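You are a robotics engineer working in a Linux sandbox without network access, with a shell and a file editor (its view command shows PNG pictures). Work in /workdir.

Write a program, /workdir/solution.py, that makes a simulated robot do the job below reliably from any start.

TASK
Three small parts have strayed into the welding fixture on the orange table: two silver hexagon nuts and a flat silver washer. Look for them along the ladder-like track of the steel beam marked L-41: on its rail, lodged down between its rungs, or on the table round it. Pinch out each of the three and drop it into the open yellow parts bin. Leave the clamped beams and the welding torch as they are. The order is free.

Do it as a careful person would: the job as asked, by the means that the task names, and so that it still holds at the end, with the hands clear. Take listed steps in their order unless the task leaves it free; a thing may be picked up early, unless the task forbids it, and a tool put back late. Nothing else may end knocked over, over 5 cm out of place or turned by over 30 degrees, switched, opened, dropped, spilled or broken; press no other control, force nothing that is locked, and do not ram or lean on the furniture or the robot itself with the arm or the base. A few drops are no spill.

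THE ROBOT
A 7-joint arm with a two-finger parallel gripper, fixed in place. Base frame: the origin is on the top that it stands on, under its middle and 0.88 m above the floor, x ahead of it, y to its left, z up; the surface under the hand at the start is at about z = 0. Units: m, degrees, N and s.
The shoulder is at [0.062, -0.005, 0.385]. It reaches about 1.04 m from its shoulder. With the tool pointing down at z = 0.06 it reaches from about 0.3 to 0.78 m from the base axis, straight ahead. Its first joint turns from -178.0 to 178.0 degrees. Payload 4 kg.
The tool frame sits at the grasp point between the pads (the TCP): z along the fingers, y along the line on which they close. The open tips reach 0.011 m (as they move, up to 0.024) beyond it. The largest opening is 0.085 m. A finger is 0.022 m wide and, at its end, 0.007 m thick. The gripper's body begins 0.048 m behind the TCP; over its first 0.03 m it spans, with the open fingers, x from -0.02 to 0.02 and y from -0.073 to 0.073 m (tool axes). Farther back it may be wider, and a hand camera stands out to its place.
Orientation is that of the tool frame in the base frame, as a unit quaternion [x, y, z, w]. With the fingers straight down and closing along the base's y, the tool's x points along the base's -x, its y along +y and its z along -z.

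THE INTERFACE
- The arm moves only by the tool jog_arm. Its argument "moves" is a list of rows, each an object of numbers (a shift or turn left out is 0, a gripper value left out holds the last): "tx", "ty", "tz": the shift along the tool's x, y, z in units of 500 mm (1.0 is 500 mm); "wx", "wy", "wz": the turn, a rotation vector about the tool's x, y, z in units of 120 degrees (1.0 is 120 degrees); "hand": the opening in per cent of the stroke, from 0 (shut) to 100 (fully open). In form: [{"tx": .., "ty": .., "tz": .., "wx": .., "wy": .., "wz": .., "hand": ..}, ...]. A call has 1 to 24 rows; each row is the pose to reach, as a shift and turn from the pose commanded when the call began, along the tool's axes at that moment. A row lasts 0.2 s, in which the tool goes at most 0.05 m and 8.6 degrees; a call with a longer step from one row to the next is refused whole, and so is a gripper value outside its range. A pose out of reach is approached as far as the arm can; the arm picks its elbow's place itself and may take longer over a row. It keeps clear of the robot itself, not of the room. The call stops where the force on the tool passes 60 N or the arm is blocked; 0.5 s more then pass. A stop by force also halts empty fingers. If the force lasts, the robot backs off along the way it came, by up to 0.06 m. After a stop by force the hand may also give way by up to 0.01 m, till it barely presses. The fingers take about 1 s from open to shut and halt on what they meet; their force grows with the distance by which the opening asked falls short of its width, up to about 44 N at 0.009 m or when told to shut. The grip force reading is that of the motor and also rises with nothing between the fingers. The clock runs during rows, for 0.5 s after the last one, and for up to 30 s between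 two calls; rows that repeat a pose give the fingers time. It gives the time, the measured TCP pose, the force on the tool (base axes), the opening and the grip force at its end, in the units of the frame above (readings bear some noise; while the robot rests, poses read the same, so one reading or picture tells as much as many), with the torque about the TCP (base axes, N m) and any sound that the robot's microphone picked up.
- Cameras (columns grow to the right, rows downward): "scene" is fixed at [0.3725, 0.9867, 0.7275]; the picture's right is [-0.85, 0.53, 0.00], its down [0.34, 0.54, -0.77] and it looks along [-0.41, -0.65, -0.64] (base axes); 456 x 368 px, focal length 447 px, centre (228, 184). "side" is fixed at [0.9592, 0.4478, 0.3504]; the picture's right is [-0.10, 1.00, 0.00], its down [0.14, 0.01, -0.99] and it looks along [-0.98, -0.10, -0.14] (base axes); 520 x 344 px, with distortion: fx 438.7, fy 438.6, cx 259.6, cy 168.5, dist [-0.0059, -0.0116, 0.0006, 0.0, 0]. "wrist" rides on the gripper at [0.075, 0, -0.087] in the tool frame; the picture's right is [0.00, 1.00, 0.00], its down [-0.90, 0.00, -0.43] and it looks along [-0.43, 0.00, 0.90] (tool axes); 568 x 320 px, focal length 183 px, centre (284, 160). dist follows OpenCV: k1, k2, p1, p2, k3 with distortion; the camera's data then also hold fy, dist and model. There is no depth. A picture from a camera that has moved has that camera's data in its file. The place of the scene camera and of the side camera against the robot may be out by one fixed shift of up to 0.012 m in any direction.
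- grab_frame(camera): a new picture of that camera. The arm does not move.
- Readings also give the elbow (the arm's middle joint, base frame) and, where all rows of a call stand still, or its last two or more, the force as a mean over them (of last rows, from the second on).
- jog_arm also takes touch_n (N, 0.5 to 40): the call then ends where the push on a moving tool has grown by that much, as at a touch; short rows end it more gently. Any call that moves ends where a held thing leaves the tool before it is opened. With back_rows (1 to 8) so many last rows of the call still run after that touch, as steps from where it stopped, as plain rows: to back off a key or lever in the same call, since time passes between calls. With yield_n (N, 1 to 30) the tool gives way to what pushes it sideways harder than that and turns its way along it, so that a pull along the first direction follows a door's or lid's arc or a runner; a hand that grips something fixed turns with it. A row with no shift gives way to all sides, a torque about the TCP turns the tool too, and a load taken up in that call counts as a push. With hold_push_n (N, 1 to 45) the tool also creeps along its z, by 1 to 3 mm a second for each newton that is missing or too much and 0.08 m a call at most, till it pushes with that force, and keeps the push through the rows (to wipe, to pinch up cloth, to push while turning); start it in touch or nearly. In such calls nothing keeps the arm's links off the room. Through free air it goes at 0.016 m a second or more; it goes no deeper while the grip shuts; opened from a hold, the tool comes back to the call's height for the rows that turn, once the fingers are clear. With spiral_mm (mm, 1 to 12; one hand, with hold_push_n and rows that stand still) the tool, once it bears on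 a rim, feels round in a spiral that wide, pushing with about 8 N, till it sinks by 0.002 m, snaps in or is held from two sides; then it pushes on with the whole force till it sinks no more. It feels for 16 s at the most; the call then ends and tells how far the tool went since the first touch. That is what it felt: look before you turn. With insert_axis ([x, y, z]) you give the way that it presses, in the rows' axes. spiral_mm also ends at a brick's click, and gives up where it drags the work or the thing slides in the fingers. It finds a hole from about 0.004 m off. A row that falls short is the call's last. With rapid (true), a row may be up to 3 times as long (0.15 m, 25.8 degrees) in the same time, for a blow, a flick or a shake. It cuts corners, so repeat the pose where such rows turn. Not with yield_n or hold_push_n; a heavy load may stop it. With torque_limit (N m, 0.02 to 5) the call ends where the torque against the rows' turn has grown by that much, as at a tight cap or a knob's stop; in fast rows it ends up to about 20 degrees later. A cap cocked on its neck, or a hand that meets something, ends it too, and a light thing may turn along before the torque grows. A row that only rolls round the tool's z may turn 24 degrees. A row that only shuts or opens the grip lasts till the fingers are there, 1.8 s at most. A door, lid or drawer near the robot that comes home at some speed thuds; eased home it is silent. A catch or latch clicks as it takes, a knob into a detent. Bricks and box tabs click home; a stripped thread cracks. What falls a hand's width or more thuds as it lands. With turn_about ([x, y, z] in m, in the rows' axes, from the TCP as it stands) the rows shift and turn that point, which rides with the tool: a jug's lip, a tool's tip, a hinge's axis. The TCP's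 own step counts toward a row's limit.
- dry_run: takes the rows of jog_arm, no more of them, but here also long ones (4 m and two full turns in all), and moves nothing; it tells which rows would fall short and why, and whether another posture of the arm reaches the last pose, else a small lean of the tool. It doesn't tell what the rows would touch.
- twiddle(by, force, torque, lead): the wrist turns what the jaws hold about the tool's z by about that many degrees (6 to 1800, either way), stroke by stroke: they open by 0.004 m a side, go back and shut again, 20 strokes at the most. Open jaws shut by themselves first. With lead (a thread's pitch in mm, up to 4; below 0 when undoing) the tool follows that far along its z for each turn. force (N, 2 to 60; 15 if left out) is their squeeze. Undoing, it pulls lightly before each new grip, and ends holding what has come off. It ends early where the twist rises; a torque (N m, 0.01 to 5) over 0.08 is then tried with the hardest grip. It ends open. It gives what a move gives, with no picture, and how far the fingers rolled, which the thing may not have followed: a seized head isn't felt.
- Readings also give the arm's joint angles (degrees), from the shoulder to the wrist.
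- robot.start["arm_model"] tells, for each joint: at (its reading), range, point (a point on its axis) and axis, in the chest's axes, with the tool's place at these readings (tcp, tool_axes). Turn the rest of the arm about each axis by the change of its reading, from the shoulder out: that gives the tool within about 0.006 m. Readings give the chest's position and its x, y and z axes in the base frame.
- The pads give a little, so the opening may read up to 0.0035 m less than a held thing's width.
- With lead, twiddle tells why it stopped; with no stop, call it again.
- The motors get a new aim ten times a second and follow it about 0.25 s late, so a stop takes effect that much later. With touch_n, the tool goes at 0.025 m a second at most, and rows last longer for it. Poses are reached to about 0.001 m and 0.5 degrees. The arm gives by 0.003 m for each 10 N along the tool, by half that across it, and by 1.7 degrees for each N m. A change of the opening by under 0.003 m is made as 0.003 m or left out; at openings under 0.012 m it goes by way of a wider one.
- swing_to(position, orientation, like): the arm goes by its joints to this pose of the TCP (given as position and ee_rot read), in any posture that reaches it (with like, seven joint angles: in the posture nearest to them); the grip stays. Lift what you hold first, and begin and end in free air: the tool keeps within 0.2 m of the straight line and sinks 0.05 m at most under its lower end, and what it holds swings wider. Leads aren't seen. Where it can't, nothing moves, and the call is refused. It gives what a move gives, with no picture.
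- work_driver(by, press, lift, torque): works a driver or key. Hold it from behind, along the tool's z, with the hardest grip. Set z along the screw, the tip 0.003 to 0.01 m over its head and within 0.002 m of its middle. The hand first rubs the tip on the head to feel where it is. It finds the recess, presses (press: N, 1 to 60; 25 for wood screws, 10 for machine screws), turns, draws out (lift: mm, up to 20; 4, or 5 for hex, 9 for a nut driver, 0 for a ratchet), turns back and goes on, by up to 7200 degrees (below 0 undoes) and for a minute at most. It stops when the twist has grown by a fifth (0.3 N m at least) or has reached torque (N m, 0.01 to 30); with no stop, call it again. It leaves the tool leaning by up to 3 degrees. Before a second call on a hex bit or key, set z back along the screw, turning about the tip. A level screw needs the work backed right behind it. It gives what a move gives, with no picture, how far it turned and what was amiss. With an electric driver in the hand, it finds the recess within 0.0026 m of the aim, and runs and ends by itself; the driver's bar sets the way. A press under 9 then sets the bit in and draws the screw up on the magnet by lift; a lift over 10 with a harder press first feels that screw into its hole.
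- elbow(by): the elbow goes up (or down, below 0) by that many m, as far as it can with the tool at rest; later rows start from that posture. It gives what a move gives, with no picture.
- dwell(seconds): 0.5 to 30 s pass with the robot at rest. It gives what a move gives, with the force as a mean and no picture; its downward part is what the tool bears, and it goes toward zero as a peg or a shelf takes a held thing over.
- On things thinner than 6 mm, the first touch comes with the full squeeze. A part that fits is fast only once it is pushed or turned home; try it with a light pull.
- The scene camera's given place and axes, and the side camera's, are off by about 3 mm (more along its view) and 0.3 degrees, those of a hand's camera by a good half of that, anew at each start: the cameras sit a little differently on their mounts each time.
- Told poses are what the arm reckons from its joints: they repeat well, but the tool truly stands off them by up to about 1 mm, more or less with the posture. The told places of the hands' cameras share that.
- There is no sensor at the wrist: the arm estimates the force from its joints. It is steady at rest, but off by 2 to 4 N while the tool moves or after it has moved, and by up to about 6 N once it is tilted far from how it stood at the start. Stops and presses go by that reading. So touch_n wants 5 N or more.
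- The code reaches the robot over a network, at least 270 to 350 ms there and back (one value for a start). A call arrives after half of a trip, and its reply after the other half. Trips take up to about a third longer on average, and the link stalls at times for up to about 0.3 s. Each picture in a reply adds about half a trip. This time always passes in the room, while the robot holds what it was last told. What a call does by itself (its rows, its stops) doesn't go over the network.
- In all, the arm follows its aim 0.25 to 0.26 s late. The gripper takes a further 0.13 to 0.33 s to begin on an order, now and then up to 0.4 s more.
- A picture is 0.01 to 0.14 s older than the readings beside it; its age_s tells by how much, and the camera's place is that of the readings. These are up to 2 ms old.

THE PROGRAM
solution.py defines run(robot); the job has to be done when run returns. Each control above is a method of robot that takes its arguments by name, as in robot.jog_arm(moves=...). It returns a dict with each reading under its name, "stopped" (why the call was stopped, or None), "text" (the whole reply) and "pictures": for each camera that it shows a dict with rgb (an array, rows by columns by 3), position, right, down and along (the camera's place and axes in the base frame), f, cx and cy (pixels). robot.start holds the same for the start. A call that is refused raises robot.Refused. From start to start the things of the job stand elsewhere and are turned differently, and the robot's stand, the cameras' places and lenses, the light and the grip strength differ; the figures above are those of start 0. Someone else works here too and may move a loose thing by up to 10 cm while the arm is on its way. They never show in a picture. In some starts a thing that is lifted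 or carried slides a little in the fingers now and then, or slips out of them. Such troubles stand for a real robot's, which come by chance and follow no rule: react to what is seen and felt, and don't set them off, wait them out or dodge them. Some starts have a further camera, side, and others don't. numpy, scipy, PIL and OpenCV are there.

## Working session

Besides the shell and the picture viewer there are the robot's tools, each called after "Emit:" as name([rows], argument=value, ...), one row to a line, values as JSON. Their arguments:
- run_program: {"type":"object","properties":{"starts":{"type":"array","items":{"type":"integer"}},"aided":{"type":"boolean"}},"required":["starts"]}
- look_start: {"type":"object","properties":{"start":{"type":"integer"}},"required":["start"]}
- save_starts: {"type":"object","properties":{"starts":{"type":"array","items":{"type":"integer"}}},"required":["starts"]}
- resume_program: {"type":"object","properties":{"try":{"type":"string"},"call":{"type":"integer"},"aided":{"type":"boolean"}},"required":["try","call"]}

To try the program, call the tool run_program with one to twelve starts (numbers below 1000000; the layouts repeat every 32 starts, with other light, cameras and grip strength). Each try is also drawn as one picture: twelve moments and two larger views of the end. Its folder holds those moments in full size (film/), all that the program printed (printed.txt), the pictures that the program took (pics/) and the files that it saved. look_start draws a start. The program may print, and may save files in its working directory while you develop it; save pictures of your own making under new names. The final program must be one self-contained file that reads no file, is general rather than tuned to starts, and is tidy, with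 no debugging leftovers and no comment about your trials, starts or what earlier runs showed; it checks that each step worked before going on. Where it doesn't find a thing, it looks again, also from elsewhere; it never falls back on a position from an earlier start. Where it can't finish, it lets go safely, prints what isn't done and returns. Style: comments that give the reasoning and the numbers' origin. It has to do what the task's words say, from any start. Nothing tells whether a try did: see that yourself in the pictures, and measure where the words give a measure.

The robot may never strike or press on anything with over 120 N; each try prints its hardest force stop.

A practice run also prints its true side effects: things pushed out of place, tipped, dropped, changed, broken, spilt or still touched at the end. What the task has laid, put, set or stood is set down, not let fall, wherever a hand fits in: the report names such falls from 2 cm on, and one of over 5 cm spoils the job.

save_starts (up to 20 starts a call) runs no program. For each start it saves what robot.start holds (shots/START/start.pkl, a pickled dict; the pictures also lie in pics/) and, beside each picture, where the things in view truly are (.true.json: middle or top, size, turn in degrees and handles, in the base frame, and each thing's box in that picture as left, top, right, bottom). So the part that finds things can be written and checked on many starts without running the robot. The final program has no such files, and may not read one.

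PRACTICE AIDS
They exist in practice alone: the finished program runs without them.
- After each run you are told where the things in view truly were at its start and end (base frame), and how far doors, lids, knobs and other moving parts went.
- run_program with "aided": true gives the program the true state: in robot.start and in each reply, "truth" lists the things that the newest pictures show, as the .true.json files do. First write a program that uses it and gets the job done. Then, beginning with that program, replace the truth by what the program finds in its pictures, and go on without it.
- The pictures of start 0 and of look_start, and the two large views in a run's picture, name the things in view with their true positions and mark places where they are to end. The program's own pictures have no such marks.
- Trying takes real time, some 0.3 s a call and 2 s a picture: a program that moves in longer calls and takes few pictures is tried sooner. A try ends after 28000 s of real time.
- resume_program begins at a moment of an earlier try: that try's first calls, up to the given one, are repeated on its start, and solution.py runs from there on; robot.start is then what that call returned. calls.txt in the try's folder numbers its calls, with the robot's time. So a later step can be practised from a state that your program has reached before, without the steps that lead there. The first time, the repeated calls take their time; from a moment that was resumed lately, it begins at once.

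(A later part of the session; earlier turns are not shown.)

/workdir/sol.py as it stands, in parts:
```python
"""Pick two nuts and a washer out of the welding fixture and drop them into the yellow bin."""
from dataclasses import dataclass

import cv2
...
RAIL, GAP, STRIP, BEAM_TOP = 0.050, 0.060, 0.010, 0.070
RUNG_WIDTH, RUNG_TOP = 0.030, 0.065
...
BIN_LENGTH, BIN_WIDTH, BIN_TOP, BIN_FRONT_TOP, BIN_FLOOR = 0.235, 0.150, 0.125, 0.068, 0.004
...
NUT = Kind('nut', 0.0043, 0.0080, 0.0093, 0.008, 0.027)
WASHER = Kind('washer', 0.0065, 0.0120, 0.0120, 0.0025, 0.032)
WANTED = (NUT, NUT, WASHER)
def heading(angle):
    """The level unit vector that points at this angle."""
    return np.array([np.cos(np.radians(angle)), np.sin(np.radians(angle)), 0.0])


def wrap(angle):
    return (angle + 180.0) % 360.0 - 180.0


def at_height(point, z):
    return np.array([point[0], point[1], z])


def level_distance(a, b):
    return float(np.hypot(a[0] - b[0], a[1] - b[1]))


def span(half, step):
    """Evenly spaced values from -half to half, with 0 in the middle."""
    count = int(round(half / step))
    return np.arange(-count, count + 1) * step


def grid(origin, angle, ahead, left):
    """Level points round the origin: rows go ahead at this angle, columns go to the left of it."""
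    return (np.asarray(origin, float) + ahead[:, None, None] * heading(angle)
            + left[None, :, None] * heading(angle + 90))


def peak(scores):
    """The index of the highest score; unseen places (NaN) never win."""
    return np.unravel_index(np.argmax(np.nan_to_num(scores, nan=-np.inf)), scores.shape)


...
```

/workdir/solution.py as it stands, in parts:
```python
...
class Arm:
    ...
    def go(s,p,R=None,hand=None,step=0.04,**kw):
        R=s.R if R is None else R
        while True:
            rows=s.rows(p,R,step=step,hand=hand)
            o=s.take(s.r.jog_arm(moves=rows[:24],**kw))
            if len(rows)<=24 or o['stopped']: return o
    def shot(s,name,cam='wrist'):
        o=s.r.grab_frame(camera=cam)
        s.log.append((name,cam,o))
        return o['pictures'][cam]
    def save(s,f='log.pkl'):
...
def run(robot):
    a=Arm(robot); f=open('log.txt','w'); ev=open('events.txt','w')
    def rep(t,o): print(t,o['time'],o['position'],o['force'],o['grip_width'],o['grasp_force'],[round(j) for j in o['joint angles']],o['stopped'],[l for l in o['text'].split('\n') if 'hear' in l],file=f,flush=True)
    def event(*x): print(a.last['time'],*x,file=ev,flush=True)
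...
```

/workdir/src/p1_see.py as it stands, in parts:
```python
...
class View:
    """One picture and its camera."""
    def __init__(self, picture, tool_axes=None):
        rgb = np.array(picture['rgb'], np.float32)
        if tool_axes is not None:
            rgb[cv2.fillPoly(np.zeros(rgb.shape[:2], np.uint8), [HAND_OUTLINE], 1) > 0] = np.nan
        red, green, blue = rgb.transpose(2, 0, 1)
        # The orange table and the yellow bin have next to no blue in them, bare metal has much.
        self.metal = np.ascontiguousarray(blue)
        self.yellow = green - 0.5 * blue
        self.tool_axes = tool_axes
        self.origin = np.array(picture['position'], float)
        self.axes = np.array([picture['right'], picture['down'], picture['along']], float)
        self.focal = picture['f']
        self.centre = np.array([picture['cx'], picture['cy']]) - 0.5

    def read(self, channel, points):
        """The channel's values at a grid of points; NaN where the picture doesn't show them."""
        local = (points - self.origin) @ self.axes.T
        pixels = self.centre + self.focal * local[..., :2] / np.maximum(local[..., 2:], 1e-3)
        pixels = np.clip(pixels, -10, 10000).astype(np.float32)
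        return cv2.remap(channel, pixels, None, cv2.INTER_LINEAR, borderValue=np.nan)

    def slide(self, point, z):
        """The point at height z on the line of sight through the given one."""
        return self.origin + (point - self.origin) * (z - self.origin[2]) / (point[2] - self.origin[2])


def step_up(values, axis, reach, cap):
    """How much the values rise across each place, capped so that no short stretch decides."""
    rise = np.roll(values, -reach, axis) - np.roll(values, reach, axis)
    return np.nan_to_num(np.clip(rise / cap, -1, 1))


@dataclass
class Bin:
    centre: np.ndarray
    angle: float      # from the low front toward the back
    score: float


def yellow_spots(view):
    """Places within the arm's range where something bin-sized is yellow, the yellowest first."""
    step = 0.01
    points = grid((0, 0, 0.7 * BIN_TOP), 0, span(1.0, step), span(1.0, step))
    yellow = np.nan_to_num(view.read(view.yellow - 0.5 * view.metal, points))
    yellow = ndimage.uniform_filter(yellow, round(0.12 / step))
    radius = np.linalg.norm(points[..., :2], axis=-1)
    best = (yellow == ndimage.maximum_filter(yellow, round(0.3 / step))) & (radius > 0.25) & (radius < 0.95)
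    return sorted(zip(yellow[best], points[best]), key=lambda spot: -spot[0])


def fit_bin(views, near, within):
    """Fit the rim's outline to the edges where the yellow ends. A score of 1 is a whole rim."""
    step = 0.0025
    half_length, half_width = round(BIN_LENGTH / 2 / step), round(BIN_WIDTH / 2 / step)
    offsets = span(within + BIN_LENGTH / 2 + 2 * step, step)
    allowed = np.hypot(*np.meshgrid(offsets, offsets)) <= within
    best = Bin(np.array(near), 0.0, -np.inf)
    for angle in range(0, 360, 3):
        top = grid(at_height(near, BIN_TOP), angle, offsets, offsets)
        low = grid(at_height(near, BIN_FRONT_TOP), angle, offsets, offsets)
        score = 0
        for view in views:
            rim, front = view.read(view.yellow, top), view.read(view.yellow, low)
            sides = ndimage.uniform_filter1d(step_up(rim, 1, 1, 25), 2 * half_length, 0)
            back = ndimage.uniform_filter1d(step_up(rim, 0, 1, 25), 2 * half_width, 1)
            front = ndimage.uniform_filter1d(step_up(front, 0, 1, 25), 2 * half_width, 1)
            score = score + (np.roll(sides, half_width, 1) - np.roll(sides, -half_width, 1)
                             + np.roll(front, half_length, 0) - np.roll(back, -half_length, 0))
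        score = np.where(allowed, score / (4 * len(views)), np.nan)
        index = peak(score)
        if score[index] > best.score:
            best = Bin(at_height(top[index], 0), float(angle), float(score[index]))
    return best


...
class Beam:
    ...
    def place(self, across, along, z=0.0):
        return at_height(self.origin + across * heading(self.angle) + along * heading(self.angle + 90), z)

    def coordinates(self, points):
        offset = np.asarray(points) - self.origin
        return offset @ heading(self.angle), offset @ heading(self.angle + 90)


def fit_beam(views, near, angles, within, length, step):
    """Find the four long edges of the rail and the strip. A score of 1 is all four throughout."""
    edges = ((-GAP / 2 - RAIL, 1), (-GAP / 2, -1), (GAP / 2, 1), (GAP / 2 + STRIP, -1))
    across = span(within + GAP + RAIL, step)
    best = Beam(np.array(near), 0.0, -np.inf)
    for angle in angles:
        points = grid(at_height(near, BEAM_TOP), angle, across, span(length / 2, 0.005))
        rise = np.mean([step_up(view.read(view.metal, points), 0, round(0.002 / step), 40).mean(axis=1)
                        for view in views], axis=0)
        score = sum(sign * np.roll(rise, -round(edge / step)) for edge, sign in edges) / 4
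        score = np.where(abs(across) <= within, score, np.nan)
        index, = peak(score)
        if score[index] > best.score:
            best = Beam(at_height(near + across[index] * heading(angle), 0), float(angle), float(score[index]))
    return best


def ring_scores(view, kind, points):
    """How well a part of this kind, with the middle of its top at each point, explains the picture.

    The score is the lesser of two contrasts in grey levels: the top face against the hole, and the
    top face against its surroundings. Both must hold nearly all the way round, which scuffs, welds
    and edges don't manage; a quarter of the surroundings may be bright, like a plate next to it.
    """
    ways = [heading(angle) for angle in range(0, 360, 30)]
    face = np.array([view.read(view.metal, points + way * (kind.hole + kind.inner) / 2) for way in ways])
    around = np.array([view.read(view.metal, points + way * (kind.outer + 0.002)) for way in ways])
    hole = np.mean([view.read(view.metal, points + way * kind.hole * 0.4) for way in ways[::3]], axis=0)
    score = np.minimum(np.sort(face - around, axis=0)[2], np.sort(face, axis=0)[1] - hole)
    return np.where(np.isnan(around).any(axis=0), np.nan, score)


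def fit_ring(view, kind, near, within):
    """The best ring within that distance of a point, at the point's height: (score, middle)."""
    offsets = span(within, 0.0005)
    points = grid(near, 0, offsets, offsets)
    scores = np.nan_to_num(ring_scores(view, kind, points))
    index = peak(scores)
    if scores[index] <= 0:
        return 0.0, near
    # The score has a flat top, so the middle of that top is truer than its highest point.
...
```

View /workdir/my/a.png

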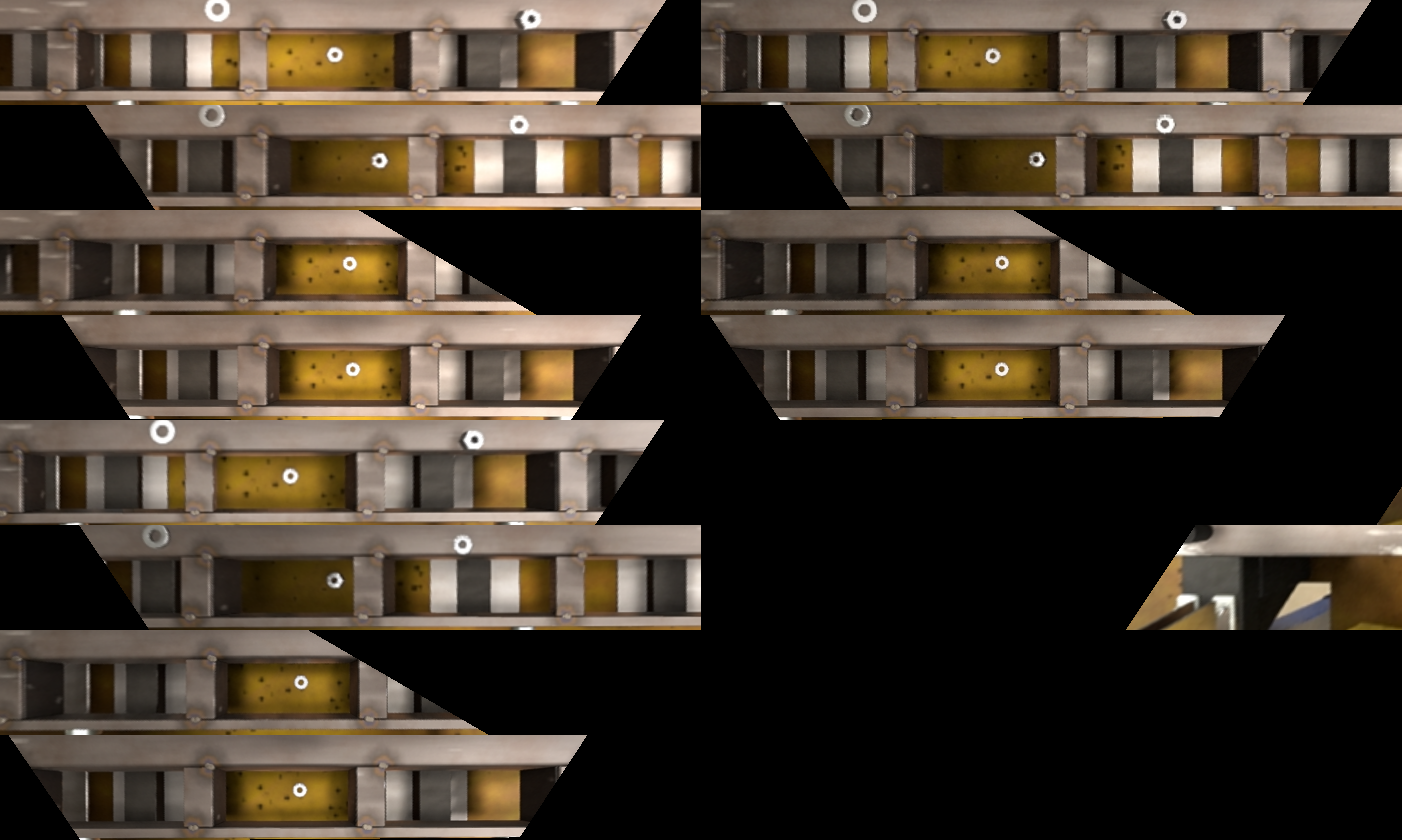

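```bash
cd /workdir && python3 - <<'E'
s=open('src/p0_head.py').read()
s=s.replace("from dataclasses import dataclass\n","from dataclasses import dataclass, field, replace\n")
open('src/p0_head.py','w').write(s)
s=open('src/p1_see.py').read()
a=s.index('def fit_beam'); b=s.index('def ring_scores')
s=s[:a]+'''def fit_beam(views, near, angles, within, length, step):
    """Find the four long edges of the rail and the strip. A score of 1 is all four throughout."""
    edges = ((-GAP / 2 - RAIL, 1), (-GAP / 2, -1), (GAP / 2, 1), (GAP / 2 + STRIP, -1))
    across = span(within + GAP + RAIL, step)
    best = Beam(np.array(near), 0.0, -np.inf)
    for angle in angles:
        points = grid(at_height(near, BEAM_TOP), angle, across, span(length / 2, 0.005))
        rise = np.mean([step_up(view.read(view.metal, points), 0, round(0.002 / step), 40).mean(axis=1)
                        for view in views], axis=0)
        found = np.array([sign * np.roll(rise, -round(edge / step)) for edge, sign in edges])
        # The weakest edge counts for half, or the rail alone would pass for the whole ladder.
        score = np.where(abs(across) <= within, (found.mean(axis=0) + found.min(axis=0)) / 2, np.nan)
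        index, = peak(score)
        if score[index] > best.score:
            best = Beam(at_height(near + across[index] * heading(angle), 0), float(angle), float(score[index]))
    return best


def find_rungs(views, beam, along):
    """How far along the beam the middle of the next rung lies, on either side of a place in the gap.

    Seen from inside a cell, a rung's dark side ends where its light top begins. Read at the height
    of the rungs, that edge lies at the same place in every view; the plates lower down shift.
    """
    step = 0.001
    rungs = []
    for way in (-1, 1):
        distances = np.arange(0, 0.2, step)
        points = grid(beam.place(0, along, RUNG_TOP), beam.angle + way * 90, distances, span(0.02, 0.004))
        profiles = np.array([np.median(view.read(view.metal, points), axis=1) for view in views])
        rises = np.nan_to_num(np.roll(profiles, -2, 1) - np.roll(profiles, 2, 1))
        rise = ndimage.maximum_filter1d(rises, 3, axis=1).min(axis=0)
        for index in np.flatnonzero(rise[2:-2] > 15) + 2:
            index += np.argmax(rises.sum(axis=0)[index:index + 5])
            top = profiles[:, index + 3:index + round(RUNG_WIDTH / step) - 5]
            if top.size and np.all(np.isnan(top) | (top > profiles[:, index - 3, None] + 10)):
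                rungs.append(along + way * (distances[index] + RUNG_WIDTH / 2))
                break
    return rungs


'''+s[b:]
s+='''
@dataclass
class Part:
    kind: Kind
    top: np.ndarray   # the middle of its top face
    score: float

    @property
    def floor(self):
        return self.top[2] - self.kind.height


RING_SEEN = 45    # parts score 60 to 200 from above, nothing else on the fixture over 25


def spot_rings(view, within):
    """Rings under the camera, best first. One picture leaves their height, and so their kind, open."""
    step = 0.0012
    found = []
    for kind in (NUT, WASHER):
        for floor in (0.0, BEAM_TOP):
            points = grid(at_height(view.origin, floor + kind.height), 0, span(within, step), span(within, step))
            scores = np.nan_to_num(ring_scores(view, kind, points))
            best = (scores == ndimage.maximum_filter(scores, 15)) & (scores > RING_SEEN)
            found += [Part(kind, top, float(score)) for top, score in zip(points[best], scores[best])]
    return sorted(found, key=lambda part: -part.score)


def cross_sights(views, points):
    """Where lines of sight meet: (point, shift of the camera in the tool's x and y, worst miss).

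    The shift shows only between views with the hand turned differently; else it comes out as 0.
    """
    rows, sides = [], []
    for view, point in zip(views, points):
        way = (point - view.origin) / np.linalg.norm(point - view.origin)
        square = np.eye(3) - np.outer(way, way)
        rows.append(np.hstack([square, -square @ view.tool_axes[:, :2]]))
        sides.append(square @ view.origin)
    # A sight is good to about 0.3 mm and the camera's mount to 2 mm: hence the pull toward no shift.
    pull = np.hstack([np.zeros((2, 3)), 0.15 * np.eye(2)])
    answer = np.linalg.lstsq(np.vstack(rows + [pull]), np.hstack(sides + [0, 0]), rcond=None)[0]
    miss = max(np.linalg.norm(row @ answer - side) for row, side in zip(rows, sides))
    return answer[:3], answer[3:], miss


def measure(views, first, kinds):
    """Follow a part from the first view into the others: (part, camera shift), or None."""
    def fits(kind, near, within):
        found = [(view, *fit_ring(view, kind, near, within)) for view in views]
        return [fit for fit in found if fit[1] > RING_SEEN]

    def total(found):
        return sum(score for _, score, _ in found)

    # Try the heights along the first line of sight. 7 mm takes in both the 15 mm between the
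    # heights tried and the camera's shift, which counts twice when the hand is turned round.
    found = max((fits(kind, views[0].slide(first, floor + kind.height), 0.007)
                 for kind in kinds for floor in np.arange(0, BEAM_TOP + 0.01, 0.015)), key=total)
    if len(found) < 2:
        return None
    top, _, _ = cross_sights([fit[0] for fit in found], [fit[2] for fit in found])
    # With the height known, the size tells the kind.
    kind, found = max(((kind, fits(kind, top, 0.005)) for kind in kinds), key=lambda pair: total(pair[1]))
    if len(found) < 2:
        return None
    top, shift, miss = cross_sights([fit[0] for fit in found], [fit[2] for fit in found])
    if miss > 0.0015 or not -0.008 < top[2] - kind.height < BEAM_TOP + 0.015:
        return None
    return Part(kind, top, total(found) / len(found)), shift


def count_in_bin(view, parts_bin):
    """The number of grey patches on the bin's yellow floor."""
    step = 0.001
    points = grid(at_height(parts_bin.centre, BIN_FLOOR + 0.004), parts_bin.angle,
                  span(BIN_LENGTH / 2 - 0.008, step), span(BIN_WIDTH / 2 - 0.006, step))
    yellow, metal = view.read(view.yellow, points), view.read(view.metal, points)
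    blueness = np.nan_to_num(metal / (yellow + 0.5 * metal + 1))    # blue over green
    grey = ndimage.binary_closing(blueness > 0.8, iterations=2)
    labels, _ = ndimage.label(grey)
    return int(np.sum(np.bincount(labels.ravel())[1:] > 40))        # a nut on its side shows 100 mm2

'''
open('src/p1_see.py','w').write(s)
E
cat > src/p2_arm.py <<'E'

# ---------------------------------------------------------------------------------------------
# The arm.
# ---------------------------------------------------------------------------------------------

DOWN = np.array([0.0, 0.0, -1.0])
SHOULDER = np.array([0.06, 0.0, 0.385])     # on the first joint's axis
WRIST_TO_TCP = 0.31
WRIST_RANGE = (0.246, 0.725)                # from the shoulder, with the elbow folded and stretched
ROLL_RANGE = 135                            # of the last joint's 175; a leaning elbow uses up the rest
MAST = np.array([-0.045, 0.17, 0.0])        # stands on the robot's own plate
CAMERA = np.array([0.075, 0.0, -0.087])     # in the tool frame
STROKE = 0.085
TRAVEL = BIN_TOP + 0.05                     # TCP height at which the tips clear all near the beam


def polar(point):
    """Distance and bearing from the first joint's axis."""
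    x, y = point[0] - SHOULDER[0], point[1] - SHOULDER[1]
    return float(np.hypot(x, y)), float(np.degrees(np.arctan2(y, x)))


def cartesian(radius, bearing, z):
    return at_height(SHOULDER + radius * heading(bearing), z)


def tip_reach(opening):
    """How far the tips stand beyond the TCP: they swing on 57.5 mm links, 11 mm out when open."""
    return np.sqrt(0.0575 ** 2 - (0.037 - (STROKE - opening) / 2) ** 2) - 0.033


@dataclass
class Pose:
    position: np.ndarray
    yaw: float        # where the tool's x, the camera's side, points
    lean: np.ndarray = field(default_factory=lambda: np.zeros(3))   # level; the fingers' slant

    @property
    def axes(self):
        upright = np.column_stack([heading(self.yaw), heading(self.yaw - 90), DOWN])
        return Rotation.from_rotvec(np.radians(np.cross(DOWN, self.lean))).as_matrix() @ upright

    @property
    def roll(self):
        """About what the last joint reads in this pose."""
        return wrap(self.yaw - polar(self.position)[1])

    def at(self, z):
        return replace(self, position=at_height(self.position, z))

    def shifted(self, by):
        return replace(self, position=self.position + by)

    def reachable(self, margin=0.0):
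        wrist = np.linalg.norm(self.position - WRIST_TO_TCP * self.axes[:, 2] - SHOULDER)
        return (WRIST_RANGE[0] + margin <= wrist <= WRIST_RANGE[1] - margin
                and abs(self.roll) <= ROLL_RANGE and level_distance(self.position, MAST) > 0.17)


def viewpoint(camera, yaw):
    """A pose with the camera at that point, leaning no more than the reach asks; None if there is none."""
    outward = heading(polar(camera)[1])
    for slant in sorted(range(-20, 41, 2), key=abs):
        for turned in (yaw, yaw + 180):
            pose = Pose(camera, turned, slant * outward)
            pose = pose.shifted(-pose.axes @ CAMERA)
            if pose.reachable(0.01):
                return pose
    return None


class Arm:
    def __init__(self, robot):
        self.robot = robot
        self.reading = robot.start
        self.camera_shift = np.zeros(2)     # of the wrist camera from its told place, in the tool's x and y

    @property
    def pose(self):
        axes = Rotation.from_quat(self.reading['ee_rot']).as_matrix()
        slant = np.degrees(np.arccos(np.clip(axes[:, 2] @ DOWN, -1, 1)))
        lean = slant * heading(np.degrees(np.arctan2(axes[1, 2], axes[0, 2])))
        side = Rotation.from_rotvec(np.radians(np.cross(lean, DOWN))).apply(axes[:, 0])
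        return Pose(np.array(self.reading['position']), np.degrees(np.arctan2(side[1], side[0])), lean)

    @property
    def opening(self):
        return self.reading['grip_width']

    def move(self, goal, step=0.04, **options):
        """Go to the pose round the first joint, the way that keeps the last one off its stops.

        Returns False if a touch, a blow or a lost part ended the move.
        """
        for _ in range(8):
            start = self.pose
            (radius, bearing), (goal_radius, goal_bearing) = polar(start.position), polar(goal.position)
            last_joint = self.reading['joint angles'][-1]
            turn = goal_bearing - bearing + goal.roll - (last_joint + wrap(start.roll - last_joint))
            change = np.array([goal_radius - radius, goal_bearing - bearing, goal.position[2] - start.position[2]])
            length = np.linalg.norm(change * [1, np.radians(max(radius, goal_radius)), 1])
            count = int(max(length / step, (abs(turn) + np.linalg.norm(goal.lean - start.lean)) / 8)) + 1
            rows = []
            for share in np.arange(1, min(count, 24) + 1) / count:
                pose = Pose(cartesian(*([radius, bearing, start.position[2]] + share * change)),
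                            start.yaw + share * turn, start.lean + share * (goal.lean - start.lean))
                shift = start.axes.T @ (pose.position - start.position) / 0.5
                spin = np.degrees(Rotation.from_matrix(start.axes.T @ pose.axes).as_rotvec()) / 120
                rows.append(dict(zip(('tx', 'ty', 'tz', 'wx', 'wy', 'wz'), map(float, [*shift, *spin]))))
                if np.linalg.norm(spin) > 1.3:      # a rotation vector flips at half a turn
                    break
            self.reading = self.robot.jog_arm(moves=rows, **options)
            if self.reading['stopped']:
                return False
            if len(rows) == count:
                break
        return True

    def travel(self, goal, step=0.04):
        """Straight up, across over everything, and straight down."""
        if self.pose.position[2] < TRAVEL - 0.015 and not self.move(self.pose.at(TRAVEL), step):
            return False
        if goal.position[2] < TRAVEL - 0.015 and not self.move(goal.at(TRAVEL), step):
            return False
        return self.move(goal, step)

    def stands_at(self, goal):
        turn = Rotation.from_matrix(self.pose.axes.T @ goal.axes).magnitude()
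        return np.linalg.norm(self.pose.position - goal.position) < 0.004 and turn < np.radians(1.5)

    def grip(self, opening):
        self.reading = self.robot.jog_arm(moves=[{'hand': float(100 * opening / STROKE)}])

    def look(self):
        view = View(self.robot.grab_frame(camera='wrist')['pictures']['wrist'], self.pose.axes)
        view.shift(self.camera_shift)
        return view

    def look_from(self, camera, yaw):
        """A view from that point, or None if the hand can't be brought there."""
        pose = viewpoint(camera, yaw)
        if pose is None:
            return None
        self.travel(pose)
        return self.look()

E
cat > src/p3_plan.py <<'E'

# ---------------------------------------------------------------------------------------------
# Room for the hand. It always comes straight down and every obstacle counts as solid down to
# the table, so a pose that is clear has a clear way to it.
# ---------------------------------------------------------------------------------------------

@dataclass
class Block:
    centre: np.ndarray
    angle: float
    length: float     # at that angle
    width: float
    top: float

    def distance(self, points):
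        offset = points - self.centre
        gaps = np.array([abs(offset @ heading(self.angle)) - self.length / 2,
                         abs(offset @ heading(self.angle + 90)) - self.width / 2, points[..., 2] - self.top])
        return np.linalg.norm(np.maximum(gaps, 0), axis=0) + np.minimum(gaps.max(axis=0), 0)


ROBOT_PLATE = Block(np.array([0.0, 0.08, 0.0]), 0, 0.245, 0.28, 0.11)


def beam_blocks(beam, rungs):
    return ([Block(beam.place(-(GAP + RAIL) / 2, 0), beam.angle, RAIL, 4.0, BEAM_TOP),
             Block(beam.place((GAP + STRIP) / 2, 0), beam.angle, STRIP, 4.0, BEAM_TOP)]
            + [Block(beam.place(0, along), beam.angle, GAP, RUNG_WIDTH, RUNG_TOP) for along in rungs])


def bin_walls(parts_bin):
    wall, ledge = 0.006, 0.02     # a ledge runs along the inside of the back wall
    back, left = heading(parts_bin.angle), heading(parts_bin.angle + 90)
    return [Block(parts_bin.centre + offset, parts_bin.angle, length, width, top)
            for offset, length, width, top in (
                (left * (BIN_WIDTH - wall) / 2, BIN_LENGTH, wall, BIN_TOP),
                (-left * (BIN_WIDTH - wall) / 2, BIN_LENGTH, wall, BIN_TOP),
                (back * (BIN_LENGTH - ledge) / 2, ledge, BIN_WIDTH, BIN_TOP),
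                (-back * (BIN_LENGTH - wall) / 2, wall, BIN_WIDTH, BIN_FRONT_TOP))]


def hand_points(opening):
    """Points on the hand's outside, in the tool frame."""
    # The fingers' outline: how far each stands out beyond its pad, by the height over the tips.
    heights = np.r_[0, 0.007, np.arange(0.012, 0.11, 0.006)]
    beyond = np.interp(heights, (0, 0.007, 0.036, 0.045, 0.069, 0.096), (0.007, 0.0135, 0.0135, 0.031, 0.04, 0.053))
    thickness = np.interp(heights, (0.007, 0.036), (0.011, 0.014))
    points = [(x * half, y * (opening / 2 + out), height) for height, out, half in zip(heights, beyond, thickness)
              for x in (-1, 0, 1) for y in (-1, 1)]
    # The inner knuckles, the box behind them, the camera and the body.
    points += [(x, y, height) for x in (-0.0195, 0.0195) for y in span(0.03, 0.015) for height in (0.062, 0.085)]
    points += [(x, y, 0.11) for x in (-0.057, -0.04, 0.066, 0.083, 0.1) for y in span(0.022, 0.022)]
    points += [(*(0.046 * heading(angle)[:2]), 0.13) for angle in range(0, 360, 30)]
    return np.array(points) * [1, 1, -1] + [0, 0, tip_reach(opening)]


def tips_at(point, yaw, lean, opening):
    """The pose with the middle of the tips over the point and their lowest corner at its height."""
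    pose = Pose(point, yaw, lean)
    pose = pose.shifted(-tip_reach(opening) * pose.axes[:, 2])
    corners = np.array([(x, y, 0) for x in (-0.011, 0.011) for y in (-opening / 2 - 0.007, opening / 2 + 0.007)])
    return pose.shifted(DOWN * (corners @ pose.axes[2]).min())


def clearance(pose, hand, blocks):
    points = pose.position + hand @ pose.axes.T
    return min((block.distance(points).min() for block in blocks), default=1.0)


def best_pose(options, opening, blocks, least, enough):
    """Of (cost, point, yaw, lean) the cheapest pose with at least that much room round the hand.

    Each millimetre of room short of enough costs 1 more.
    """
    hand = hand_points(opening)
    best_cost, best = np.inf, None
    for cost, point, yaw, lean in sorted(options, key=lambda option: option[0]):
        if cost >= best_cost:
            break
        pose = tips_at(point, yaw, lean, opening)
        room = clearance(pose, hand, blocks)
        cost += 1000 * max(enough - room, 0)
        if room >= least and cost < best_cost and pose.reachable() and pose.at(TRAVEL).reachable():
            best_cost, best = cost, pose
    return best


def plan_grasp(part, beam, blocks, failed_yaws):
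    """A pose with the open tips round the part, on what it lies on; None if the hand has no room."""
    # The washer is so thin that only level tips catch it. A nut still has 4 mm in the higher pad
    # at a slant of 10 degrees. The 22 mm pads may be 4 mm off the middle, and the jaws' play
    # allows 2 mm the other way.
    slants = (0,) if part.kind is WASHER else (0, -5, 5, -10, 10)
    options = []
    for turn in (*range(0, 360, 15), -5, 5, 175, 185):
        yaw = beam.angle + turn
        x, y = heading(yaw), heading(yaw - 90)
        # Closing along the beam keeps both tips on the rail, and the camera on the strip's side
        # sees best into the gap.
        cost = 2 * abs(np.sin(np.radians(turn))) + abs(wrap(turn)) / 180
        cost += sum(3 for failed in failed_yaws if abs(wrap(yaw - failed)) < 20)
        options += [(cost + 0.2 * abs(dx) + 0.5 * abs(dy) + 0.4 * abs(slant) + 0.2 * abs(tilt),
                     at_height(part.top + (dx * x + dy * y) / 1000, part.floor), yaw, slant * y + tilt * x)
                    for dx in (0, -2, 2, -4, 4) for dy in (0, -2, 2) for slant in slants for tilt in slants[::2]]
    blocks = [block for block in blocks if block.top > part.floor + 0.008]
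    return best_pose(options, part.kind.opening, blocks, least=0.0015, enough=0.007)


def plan_release(parts_bin, opening, used):
    """A pose inside the bin, low enough that nothing bounces out, away from the spots used before."""
    outward = heading(polar(parts_bin.centre)[1])
    spots = grid(parts_bin.centre, parts_bin.angle, span(0.06, 0.02), span(0.036, 0.018)).reshape(-1, 3)
    options = []
    for spot in spots:
        cost = 50 * level_distance(spot, parts_bin.centre)
        cost += sum(300 * max(0.036 - level_distance(spot, parts_bin.centre + other), 0) for other in used)
        # The jaws go along the bin's length, where the knuckles have room. 30 mm is over a pile of all parts.
        options += [(cost + 0.1 * slant + 200 * (height - 0.03), at_height(spot, BIN_FLOOR + height),
                     parts_bin.angle + turn, slant * outward)
                    for turn in (90, -90) for slant in range(0, 41, 4) for height in (0.03, 0.045, 0.08, BIN_TOP)]
    return best_pose(options, opening, bin_walls(parts_bin), least=0.012, enough=0.025)

E
cat > src/p4_job.py <<'E'

# ---------------------------------------------------------------------------------------------
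# The job.
# ---------------------------------------------------------------------------------------------

BIN_SEEN, BEAM_SEEN = 0.5, 0.2
OVERVIEW, SURVEY, CLOSE = 0.50, 0.33, 0.27      # heights of the camera


class Job:
    def __init__(self, robot):
        self.arm = Arm(robot)
        self.bin = self.beam = None
        self.calibrated = False
        self.leads = []       # places to look for a part, in turn
        self.failures = []    # (place, yaw) of grasps that came to nothing
        self.used = []        # where parts were let go, from the bin's middle
        self.lifted = 0
        self.in_bin = 0

    # -- Finding ------------------------------------------------------------------------------

    def find_fixture(self):
        """Find the bin, and the beam beside it. The fixed cameras only tell which way to look."""
        spots = []
        for name in ('scene', 'side', 'wrist'):
            if name in self.arm.robot.start['pictures']:
                view = View(self.arm.robot.start['pictures'][name], self.arm.pose.axes if name == 'wrist' else None)
                spots += [spot for _, spot in yellow_spots(view)[:1]]
        for spot in spots:
            radius, bearing = polar(spot)
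            views = []
            for turn in (-5, -25, 10, -45):
                bearing_now = min(bearing + turn, 100)      # beyond that the arm nears its mast
                view = self.arm.look_from(cartesian(np.clip(radius, 0.45, 0.6), bearing_now, OVERVIEW), bearing_now - 90)
                if view is None:
                    continue
                views.append(view)
                if self.bin is None:
                    found = fit_bin(view, spot, 0.3)
                    self.bin = found if found.score > BIN_SEEN else None
                if self.bin is not None:
                    # The other beam lies over 0.5 m from the bin.
                    found = fit_beam([view], self.bin.centre, np.arange(0, 360, 1.5), 0.38, 0.6, 0.002)
                    if found.score > BEAM_SEEN:
                        self.beam = found
                        return True
        return False

    def refine_beam(self, views, near, length):
        _, along = self.beam.coordinates(near)
        found = fit_beam(views, self.beam.place(0, along), self.beam.angle + span(1.5, 0.25), 0.012, length, 0.0005)
        if found.score > BEAM_SEEN:
            self.beam = found

    def stations(self, across):
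        """Camera places over the stretch of the beam that the arm reaches on the bin's side."""
        _, nearest = self.beam.coordinates(SHOULDER)
        way = np.sign(self.beam.coordinates(self.bin.centre)[1] - nearest)
        # 0.15 m apart, so that no rung hides more than 15 mm of the table from all of them.
        return [self.beam.place(across, nearest + way * along, SURVEY) for along in np.arange(0.22, 0.75, 0.15)]

    def sightings(self, view, within):
        """The rings in a view that lie round this beam and outside the bin, each once."""
        outline = Block(self.bin.centre, self.bin.angle, BIN_LENGTH, BIN_WIDTH, BIN_TOP)
        found = []
        for part in spot_rings(view, within):
            across, _ = self.beam.coordinates(view.slide(part.top, BEAM_TOP))
            over_beam = -GAP / 2 - RAIL < across < GAP / 2 + STRIP
            over_rail = -GAP / 2 - RAIL + 0.005 < across < -GAP / 2 - 0.005
            if ((over_beam if part.floor > BEAM_TOP / 2 else not over_rail) and -0.45 < across < 0.2
                    and outline.distance(view.slide(part.top, BIN_FLOOR)) > 0
                    and all(level_distance(view.slide(part.top, other.top[2]), other.top) > 0.012 for other in found)):
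                found.append(part)
        return found

    def add_lead(self, place):
        if all(level_distance(place, lead) > 0.025 for lead in self.leads):
            self.leads.append(place)

    def survey(self):
        """Look along the ladder, and if that shows too few parts, along the table on both sides."""
        for across in (0.0, -0.17, 0.13):
            views = [self.arm.look_from(place, self.beam.angle) for place in self.stations(across)]
            views = [view for view in views if view is not None]
            if across == 0:
                self.refine_beam(views, np.mean([view.origin for view in views], axis=0), 0.7)
            for view in views:
                for part in self.sightings(view, 0.2):
                    self.add_lead(part.top)
            if len(self.leads) >= len(WANTED) - self.in_bin:
                break
        # Clear the top of the beam first, so that the hand never reaches down past a loose part.
        self.leads.sort(key=lambda lead: -round(lead[2] / BEAM_TOP))

    def inspect(self, lead):
        """Look closely for the part next to a lead: (part, the obstacles round it), or None."""
        view = self.arm.look_from(at_height(lead, CLOSE), self.beam.angle)
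        seen = self.sightings(view, 0.16) if view else []
        if not seen:
            return None
        first = min(seen, key=lambda part: level_distance(part.top, lead))
        for part in seen:
            if part is not first:
                self.add_lead(part.top)
        # Two more views from along the beam, where the rails hide nothing, give the height. Until
        # the camera's true place on the hand is known, one more is taken with the hand turned round.
        above = at_height(first.top, CLOSE)
        looks = [(above + way * 0.045 * heading(self.beam.angle + 90), self.beam.angle) for way in (-1, 1)]
        if not self.calibrated:
            looks.append((above, polar(above)[1] - np.copysign(95, self.arm.pose.roll)))
        views = [view] + [other for other in (self.arm.look_from(*look) for look in looks) if other]
        measured = measure(views, first.top, (NUT, WASHER))
        if measured is None:
            return None
        part, shift = measured
        if not self.calibrated:
            self.calibrated = bool(np.linalg.norm(shift) > 0.0002)
            self.arm.camera_shift = self.arm.camera_shift + shift
            for view in views:
                view.shift(shift)
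        self.leads = [lead for lead in self.leads if level_distance(lead, part.top) > 0.025]

        self.refine_beam(views, part.top, 0.3)
        across, along = self.beam.coordinates(part.top)
        on_long_top = -GAP / 2 - RAIL < across < -GAP / 2 or GAP / 2 < across < GAP / 2 + STRIP
        for floor in (0.0, BEAM_TOP if on_long_top else RUNG_TOP):
            if abs(part.floor - floor) < 0.006:     # the known level is truer than the measured one
                part.top[2] = floor + part.kind.height
        rungs = find_rungs(views, self.beam, along) if abs(across) < GAP / 2 else []
        return part, beam_blocks(self.beam, rungs) + bin_walls(self.bin) + [ROBOT_PLATE]

    def look_into_bin(self):
        """Find the bin anew from above, wherever it has been pushed, and count what lies in it."""
        for height in (SURVEY + 0.03, OVERVIEW, SURVEY + 0.03):
            view = self.arm.look_from(at_height(self.bin.centre, height), self.yaw_along_bin())
            found = fit_bin(view, self.bin.centre, 0.2) if view else None
            if found and found.score > BIN_SEEN:
                moved = level_distance(found.centre, self.bin.centre)
                self.bin = found
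                if moved < 0.03:
                    self.in_bin = min(count_in_bin(view, found), self.lifted)
                    return True
        return False

    def yaw_along_bin(self):
        return min((self.bin.angle + 90, self.bin.angle - 90), key=lambda yaw: abs(wrap(yaw - self.arm.pose.yaw)))

    # -- Handling -----------------------------------------------------------------------------

    def feel_down(self, pose):
        """Bring the tips down on what the part lies on. False if the hand meets something higher."""
        z = pose.position[2]
        if not self.arm.move(pose.at(z + 0.006), touch_n=8):
            return False
        if self.arm.move(pose.at(z - 0.005), step=0.001, touch_n=5):
            # No touch: the tips have passed by a narrow support, which they must not grip.
            self.arm.move(pose.at(z + 0.001))
        return self.arm.pose.position[2] < z + 0.0035

    def pinch_washer(self):
        """A firm squeeze pops the thin washer out from the tips' ends, so aim for 1 to 7 N."""
        asked = 2 * WASHER.outer - 0.0007       # the pads give about that much
        for _ in range(8):
            self.arm.grip(asked)
            force = self.arm.reading['grasp_force']
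            if 1 < force < 7:
                return True
            asked += 0.0002 if force >= 7 else -0.0002
            self.arm.grip(2 * WASHER.outer + 0.004)     # the jaws ignore changes under 3 mm
        return False

    def pinch_nut(self):
        self.arm.grip(0)
        return 0.005 < self.arm.opening < 2 * NUT.outer + 0.003

    def pick(self, part, grasp, trust):
        """Pinch the part and lift it. With trust, go on even if the last look doesn't show it."""
        self.arm.grip(part.kind.opening)
        # From 0.09 m up the part shows over the fingers, and the camera sees into the gap.
        hover = grasp.at(max(part.top[2] + 0.09, BEAM_TOP + 0.055))
        if not self.arm.travel(hover) or not self.arm.stands_at(hover):
            return False
        score, top = fit_ring(self.arm.look(), part.kind, part.top, 0.006)
        if score > RING_SEEN / 2 and level_distance(top, part.top) < 0.004:
            closing = heading(grasp.yaw - 90)
            grasp = grasp.shifted(closing * (closing @ (top - part.top)))
        elif not trust:
            print(f'The {part.kind.name} no longer shows where it was.')
            return False
        down = self.feel_down(grasp)
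        held = down and (self.pinch_washer() if part.kind is WASHER else self.pinch_nut())
        if not held:
            print(f'The jaws found no {part.kind.name}.' if down else f'The hand met something over the {part.kind.name}.')
            self.arm.grip(part.kind.opening)
        self.lifted += held
        return self.arm.move(grasp.at(TRAVEL), step=0.03) and held

    def deliver(self, part):
        """Take the held part into the bin and let it go. False if that didn't come about."""
        opening = part.kind.opening
        for _ in range(6):
            release = plan_release(self.bin, opening, self.used)
            if release is None or not self.arm.travel(release.at(TRAVEL + 0.02), step=0.03):
                return False
            # The bin is loose, so see where it stands now. From here the hand hides half of the rim.
            found = fit_bin(self.arm.look(), self.bin.centre, 0.13)
            if found.score < 0.6 * BIN_SEEN:
                if not self.look_into_bin():
                    return False
            elif level_distance(found.centre, self.bin.centre) > 0.008 or abs(wrap(2 * (found.angle - self.bin.angle))) > 12:
                self.bin = found
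            elif self.arm.move(release, touch_n=6):
                self.arm.grip(opening)
                self.used.append(at_height(release.position + tip_reach(opening) * release.axes[:, 2], 0) - self.bin.centre)
                self.arm.move(release.at(TRAVEL))
                return True
            elif 'left the tool' in self.arm.reading['stopped']:
                return False
        return False

    def fetch(self, lead):
        """One go at the part next to a lead. Whatever goes wrong leaves a new lead."""
        found = self.inspect(lead)
        if found is None:
            return
        part, blocks = found
        failed = [yaw for place, yaw in self.failures if level_distance(place, part.top) < 0.004]
        grasp = plan_grasp(part, self.beam, blocks, failed[1:])
        if grasp is None:
            print(f'No room for the hand round the {part.kind.name}.')
            return
        if not self.pick(part, grasp, trust=bool(failed)):
            self.failures.append((part.top, grasp.yaw))
            self.leads.insert(0 if len(failed) < 2 else len(self.leads), part.top)
            return
        if not self.deliver(part):
            print(f'Lost the {part.kind.name} on the way.')
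            self.leads.insert(0, self.arm.pose.position)
        self.look_into_bin()
        print(f'After the {part.kind.name}: {self.in_bin} seen in the bin.')

    def work(self):
        if not self.find_fixture():
            print('Found no beam beside the bin.' if self.bin else 'Found no yellow bin.')
            return
        surveys = 0
        for _ in range(20):
            if self.in_bin == len(WANTED):
                break
            if self.leads:
                self.fetch(self.leads.pop(0))
            elif surveys < 4:
                surveys += 1
                self.survey()


def run(robot):
    job = Job(robot)
    job.work()
    if job.in_bin == len(WANTED):
        print('Done: both nuts and the washer lie in the bin.')
    else:
        print(f'Not done: only {job.in_bin} of the {len(WANTED)} parts were seen in the bin.')
E
python3 - <<'E'
s=open('/workdir/src/p1_see.py').read()
s=s.replace('''    def slide(self''','''    def shift(self, by):
        """Correct the camera's place, along the x and y of the hand that carries it."""
        self.origin = self.origin + self.tool_axes[:, :2] @ by

    def slide(self''')
a=s.index('def fit_bin'); b=s.index('@dataclass\nclass Beam')
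s=s[:a]+'''def fit_bin(view, near, within):
    """Fit the rim's outline to the edges where the yellow ends. A score of 1 is a whole rim."""
    step = 0.0025
    half_length, half_width = round(BIN_LENGTH / 2 / step), round(BIN_WIDTH / 2 / step)
    offsets = span(within + BIN_LENGTH / 2 + 2 * step, step)
    allowed = np.hypot(*np.meshgrid(offsets, offsets)) <= within
    best = Bin(np.array(near), 0.0, -np.inf)
    for angle in range(0, 360, 3):
        points = grid(at_height(near, BIN_TOP), angle, offsets, offsets)
        rim = view.read(view.yellow, points)
        low = view.read(view.yellow, points - [0, 0, BIN_TOP - BIN_FRONT_TOP])
        sides = ndimage.uniform_filter1d(step_up(rim, 1, 1, 25), 2 * half_length, 0)
        back = ndimage.uniform_filter1d(step_up(rim, 0, 1, 25), 2 * half_width, 1)
        front = ndimage.uniform_filter1d(step_up(low, 0, 1, 25), 2 * half_width, 1)
        score = (np.roll(sides, half_width, 1) - np.roll(sides, -half_width, 1)
                 + np.roll(front, half_length, 0) - np.roll(back, -half_length, 0)) / 4
        index = peak(np.where(allowed, score, np.nan))
        if score[index] > best.score:
            best = Bin(at_height(points[index], 0), float(angle), float(score[index]))
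    return best


'''+s[b:]
open('/workdir/src/p1_see.py','w').write(s)
E
cat > src/dev_tail.py <<'E'


# ---- development logging only ----
import pickle as _pk, time as _tm, traceback as _tb, sys as _sys
_F = open('log.txt', 'w'); _REC = []
def _L(*a): print(*a, file=_F, flush=True)
def _r(x, n=4):
    if isinstance(x, np.ndarray): return np.round(x, n).tolist()
    if isinstance(x, (float, np.floating)): return round(float(x), n)
    if isinstance(x, (list, tuple)): return [_r(v, n) for v in x]
    if isinstance(x, Kind): return x.name
    if isinstance(x, (View, Block)): return '.'
    if hasattr(x, '__dataclass_fields__'): return {k: _r(getattr(x, k), n) for k in x.__dataclass_fields__}
    return x
class _Proxy:
    def __init__(s, r): s.r = r; s.start = r.start; s.Refused = r.Refused; s.n = 0; s.last = r.start; s.truth = {}
    def jog_arm(s, **k):
        o = s.r.jog_arm(**k); s.n += 1; s.last = o
        _L('   jog', s.n, len(k['moves']), {a: b for a, b in k.items() if a != 'moves'}, round(k['moves'][0]['hand'] * .85, 1) if 'hand' in k['moves'][0] else '', 't', o['time'], o['position'], 'F', o['force'], o['grip_width'], o['grasp_force'], [round(j) for j in o['joint angles']], (o['stopped'] or '')[-60:], [l for l in o['text'].split('\n') if 'hear' in l] or '')
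        return o
    def grab_frame(s, **k):
        o = s.r.grab_frame(**k); s.n += 1
        _REC.append((_sys._getframe(2).f_code.co_name + '/' + _sys._getframe(3).f_code.co_name, {a: b for a, b in s.last.items() if a != 'pictures'}, o))
        _L('   pic', s.n, '#%d' % (len(_REC) - 1), [(t['name'][:3], t['centre'], t.get('tilt')) for t in o.get('truth', []) if t['name'] in ('nut', 'washer', 'parts bin')])
        return o
    def __getattr__(s, n): return getattr(s.r, n)
def _wrap(f, name):
    def g(*a, **k):
        t = _tm.time(); o = f(*a, **k); _L(name, _r(o), '%.1fs' % (_tm.time() - t)); return o
    return g
for _n in 'fit_bin fit_beam find_rungs measure count_in_bin plan_grasp plan_release plan_drag spot_lumps'.split():
    if _n in globals(): globals()[_n] = _wrap(globals()[_n], _n)
for _n in 'sightings feel_down pick deliver'.split(): setattr(Job, _n, _wrap(getattr(Job, _n), _n))
_run = run
def run(robot):
    try: _run(_Proxy(robot))
    except Exception: _L(_tb.format_exc()); print(_tb.format_exc()[-600:])
    finally: _pk.dump(_REC, open('rec.pkl', 'wb'))
E
cat > build.sh <<'E'
#!/bin/bash
# build.sh [dev|final] [extra file]
cd /workdir; cat src/p[0-9]_*.py > sol.py
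if [ "$1" = dev ]; then cat sol.py $2 src/dev_tail.py > solution.py; fi
if [ "$1" = final ]; then cp sol.py solution.py; fi
python3 -c "import sol"
E
./build.sh dev; cat > t2.py <<'E'
from sol import *; import time
beam=Beam(np.array([0.242,0.4,0]),0,1); B=Bin(np.array([-0.009,0.538,0]),-88,1)
bl=beam_blocks(beam,[-0.05,0.12])+bin_walls(B)+[ROBOT_PLATE]
for p in [Part(NUT,np.array([.235,.45,.008]),1),Part(NUT,np.array([.235,.462,.008]),1),Part(NUT,np.array([.235,.48,.008]),1),Part(NUT,np.array([.202,.615,.078]),1),Part(WASHER,np.array([.192,.215,.0725]),1),Part(NUT,np.array([.12,.5,.008]),1)]:
    t=time.time(); g=plan_grasp(p,beam,bl,[]); print(g, g and clearance(g,hand_points(p.kind.opening),bl), time.time()-t)
for c in ([-0.009,0.538,0],[0,0.8,0],[0,0.9,0]):
  for a in (-88,40):
    B=Bin(np.array(c),a,1); used=[]
    for k in range(3):
        t=time.time(); g=plan_release(B,0.03,used); used.append(at_height(g.position+tip_reach(.03)*g.axes[:,2],0)-B.centre); print(np.round(used[-1],3),round(g.position[2],3),g.yaw,np.round(g.lean),round(clearance(g,hand_points(.03),bin_walls(B)),3),round(time.time()-t,1))
E
python3 t2.py
```

```text
Pose(position=array([0.239     , 0.44791343, 0.02563635]), yaw=0, lean=array([-3.061617e-16,  5.000000e+00,  0.000000e+00])) 0.007499999999999972 0.1215658187866211
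Pose(position=array([0.239     , 0.45584273, 0.02713683]), yaw=0, lean=array([-6.123234e-16,  1.000000e+01,  0.000000e+00])) 0.007229523324093233 0.744396448135376
None None 1.751878261566162
Pose(position=array([0.202     , 0.615     , 0.09394076]), yaw=0, lean=array([0., 0., 0.])) 0.0 0.04017496109008789
Pose(position=array([0.192     , 0.215     , 0.09353318]), yaw=0, lean=array([0., 0., 0.])) -1.3877787807814457e-17 0.0039136409759521484
Pose(position=array([0.12      , 0.5       , 0.02394076]), yaw=180, lean=array([0., 0., 0.])) 0.0065967698450369915 0.05072665214538574
[0. 0. 0.] 0.073 2 [-0.  0.  0.] 0.034 0.0
[-0.001  0.04   0.   ] 0.073 2 [-0.  0.  0.] 0.034 0.1
[-0.018 -0.001  0.   ] 0.073 2 [-0.  0.  0.] 0.031 0.2
[-0.012  0.014  0.   ] 0.059 130 [-1.  4.  0.] 0.023 0.0
[ 0.012 -0.014  0.   ] 0.073 130 [-0.  0.  0.] 0.031 0.0
[-0.042 -0.012  0.   ] 0.059 130 [-1.  4.  0.] 0.023 0.0
[-0.001  0.04   0.   ] 0.08 -178 [-2. 24.  0.] 0.026 0.2
[0. 0. 0.] 0.113 2 [-1. 16.  0.] 0.03 0.3
[-0.019  0.039  0.   ] 0.08 -178 [-2. 24.  0.] 0.027 0.3
[-0.031 -0.026  0.   ] 0.077 130 [-1. 12.  0.] 0.024 0.2
[-0.023  0.028  0.   ] 0.064 130 [-1. 20.  0.] 0.02 0.2
[0. 0. 0.] 0.078 130 [-1. 16.  0.] 0.02 0.2
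[0. 0. 0.] 0.161 2 [-2. 36.  0.] 0.041 0.5
[ 0.001 -0.04   0.   ] 0.16 2 [-2. 28.  0.] 0.029 0.5
[ 0.037 -0.019  0.   ] 0.161 -178 [-2. 32.  0.] 0.022 0.6
[0. 0. 0.] 0.116 130 [-2. 36.  0.] 0.025 0.3
[-0.031 -0.026  0.   ] 0.116 130 [-2. 32.  0.] 0.028 0.4
[-0.058 -0.025  0.   ] 0.116 130 [-2. 32.  0.] 0.031 0.4
```

```bash
cd /workdir && sed -i 's/least=0.0015, enough=0.007/least=0.0015, enough=0.005/; s/200 \* (height - 0.03)/300 * height/; s/for height in (0.03, 0.045, 0.08, BIN_TOP)/for height in (0.036, 0.048, 0.08, BIN_TOP)/; s/least=0.012, enough=0.025/least=0.012, enough=0.024/' src/p3_plan.py && ./build.sh dev
```

```text
(no output)
```

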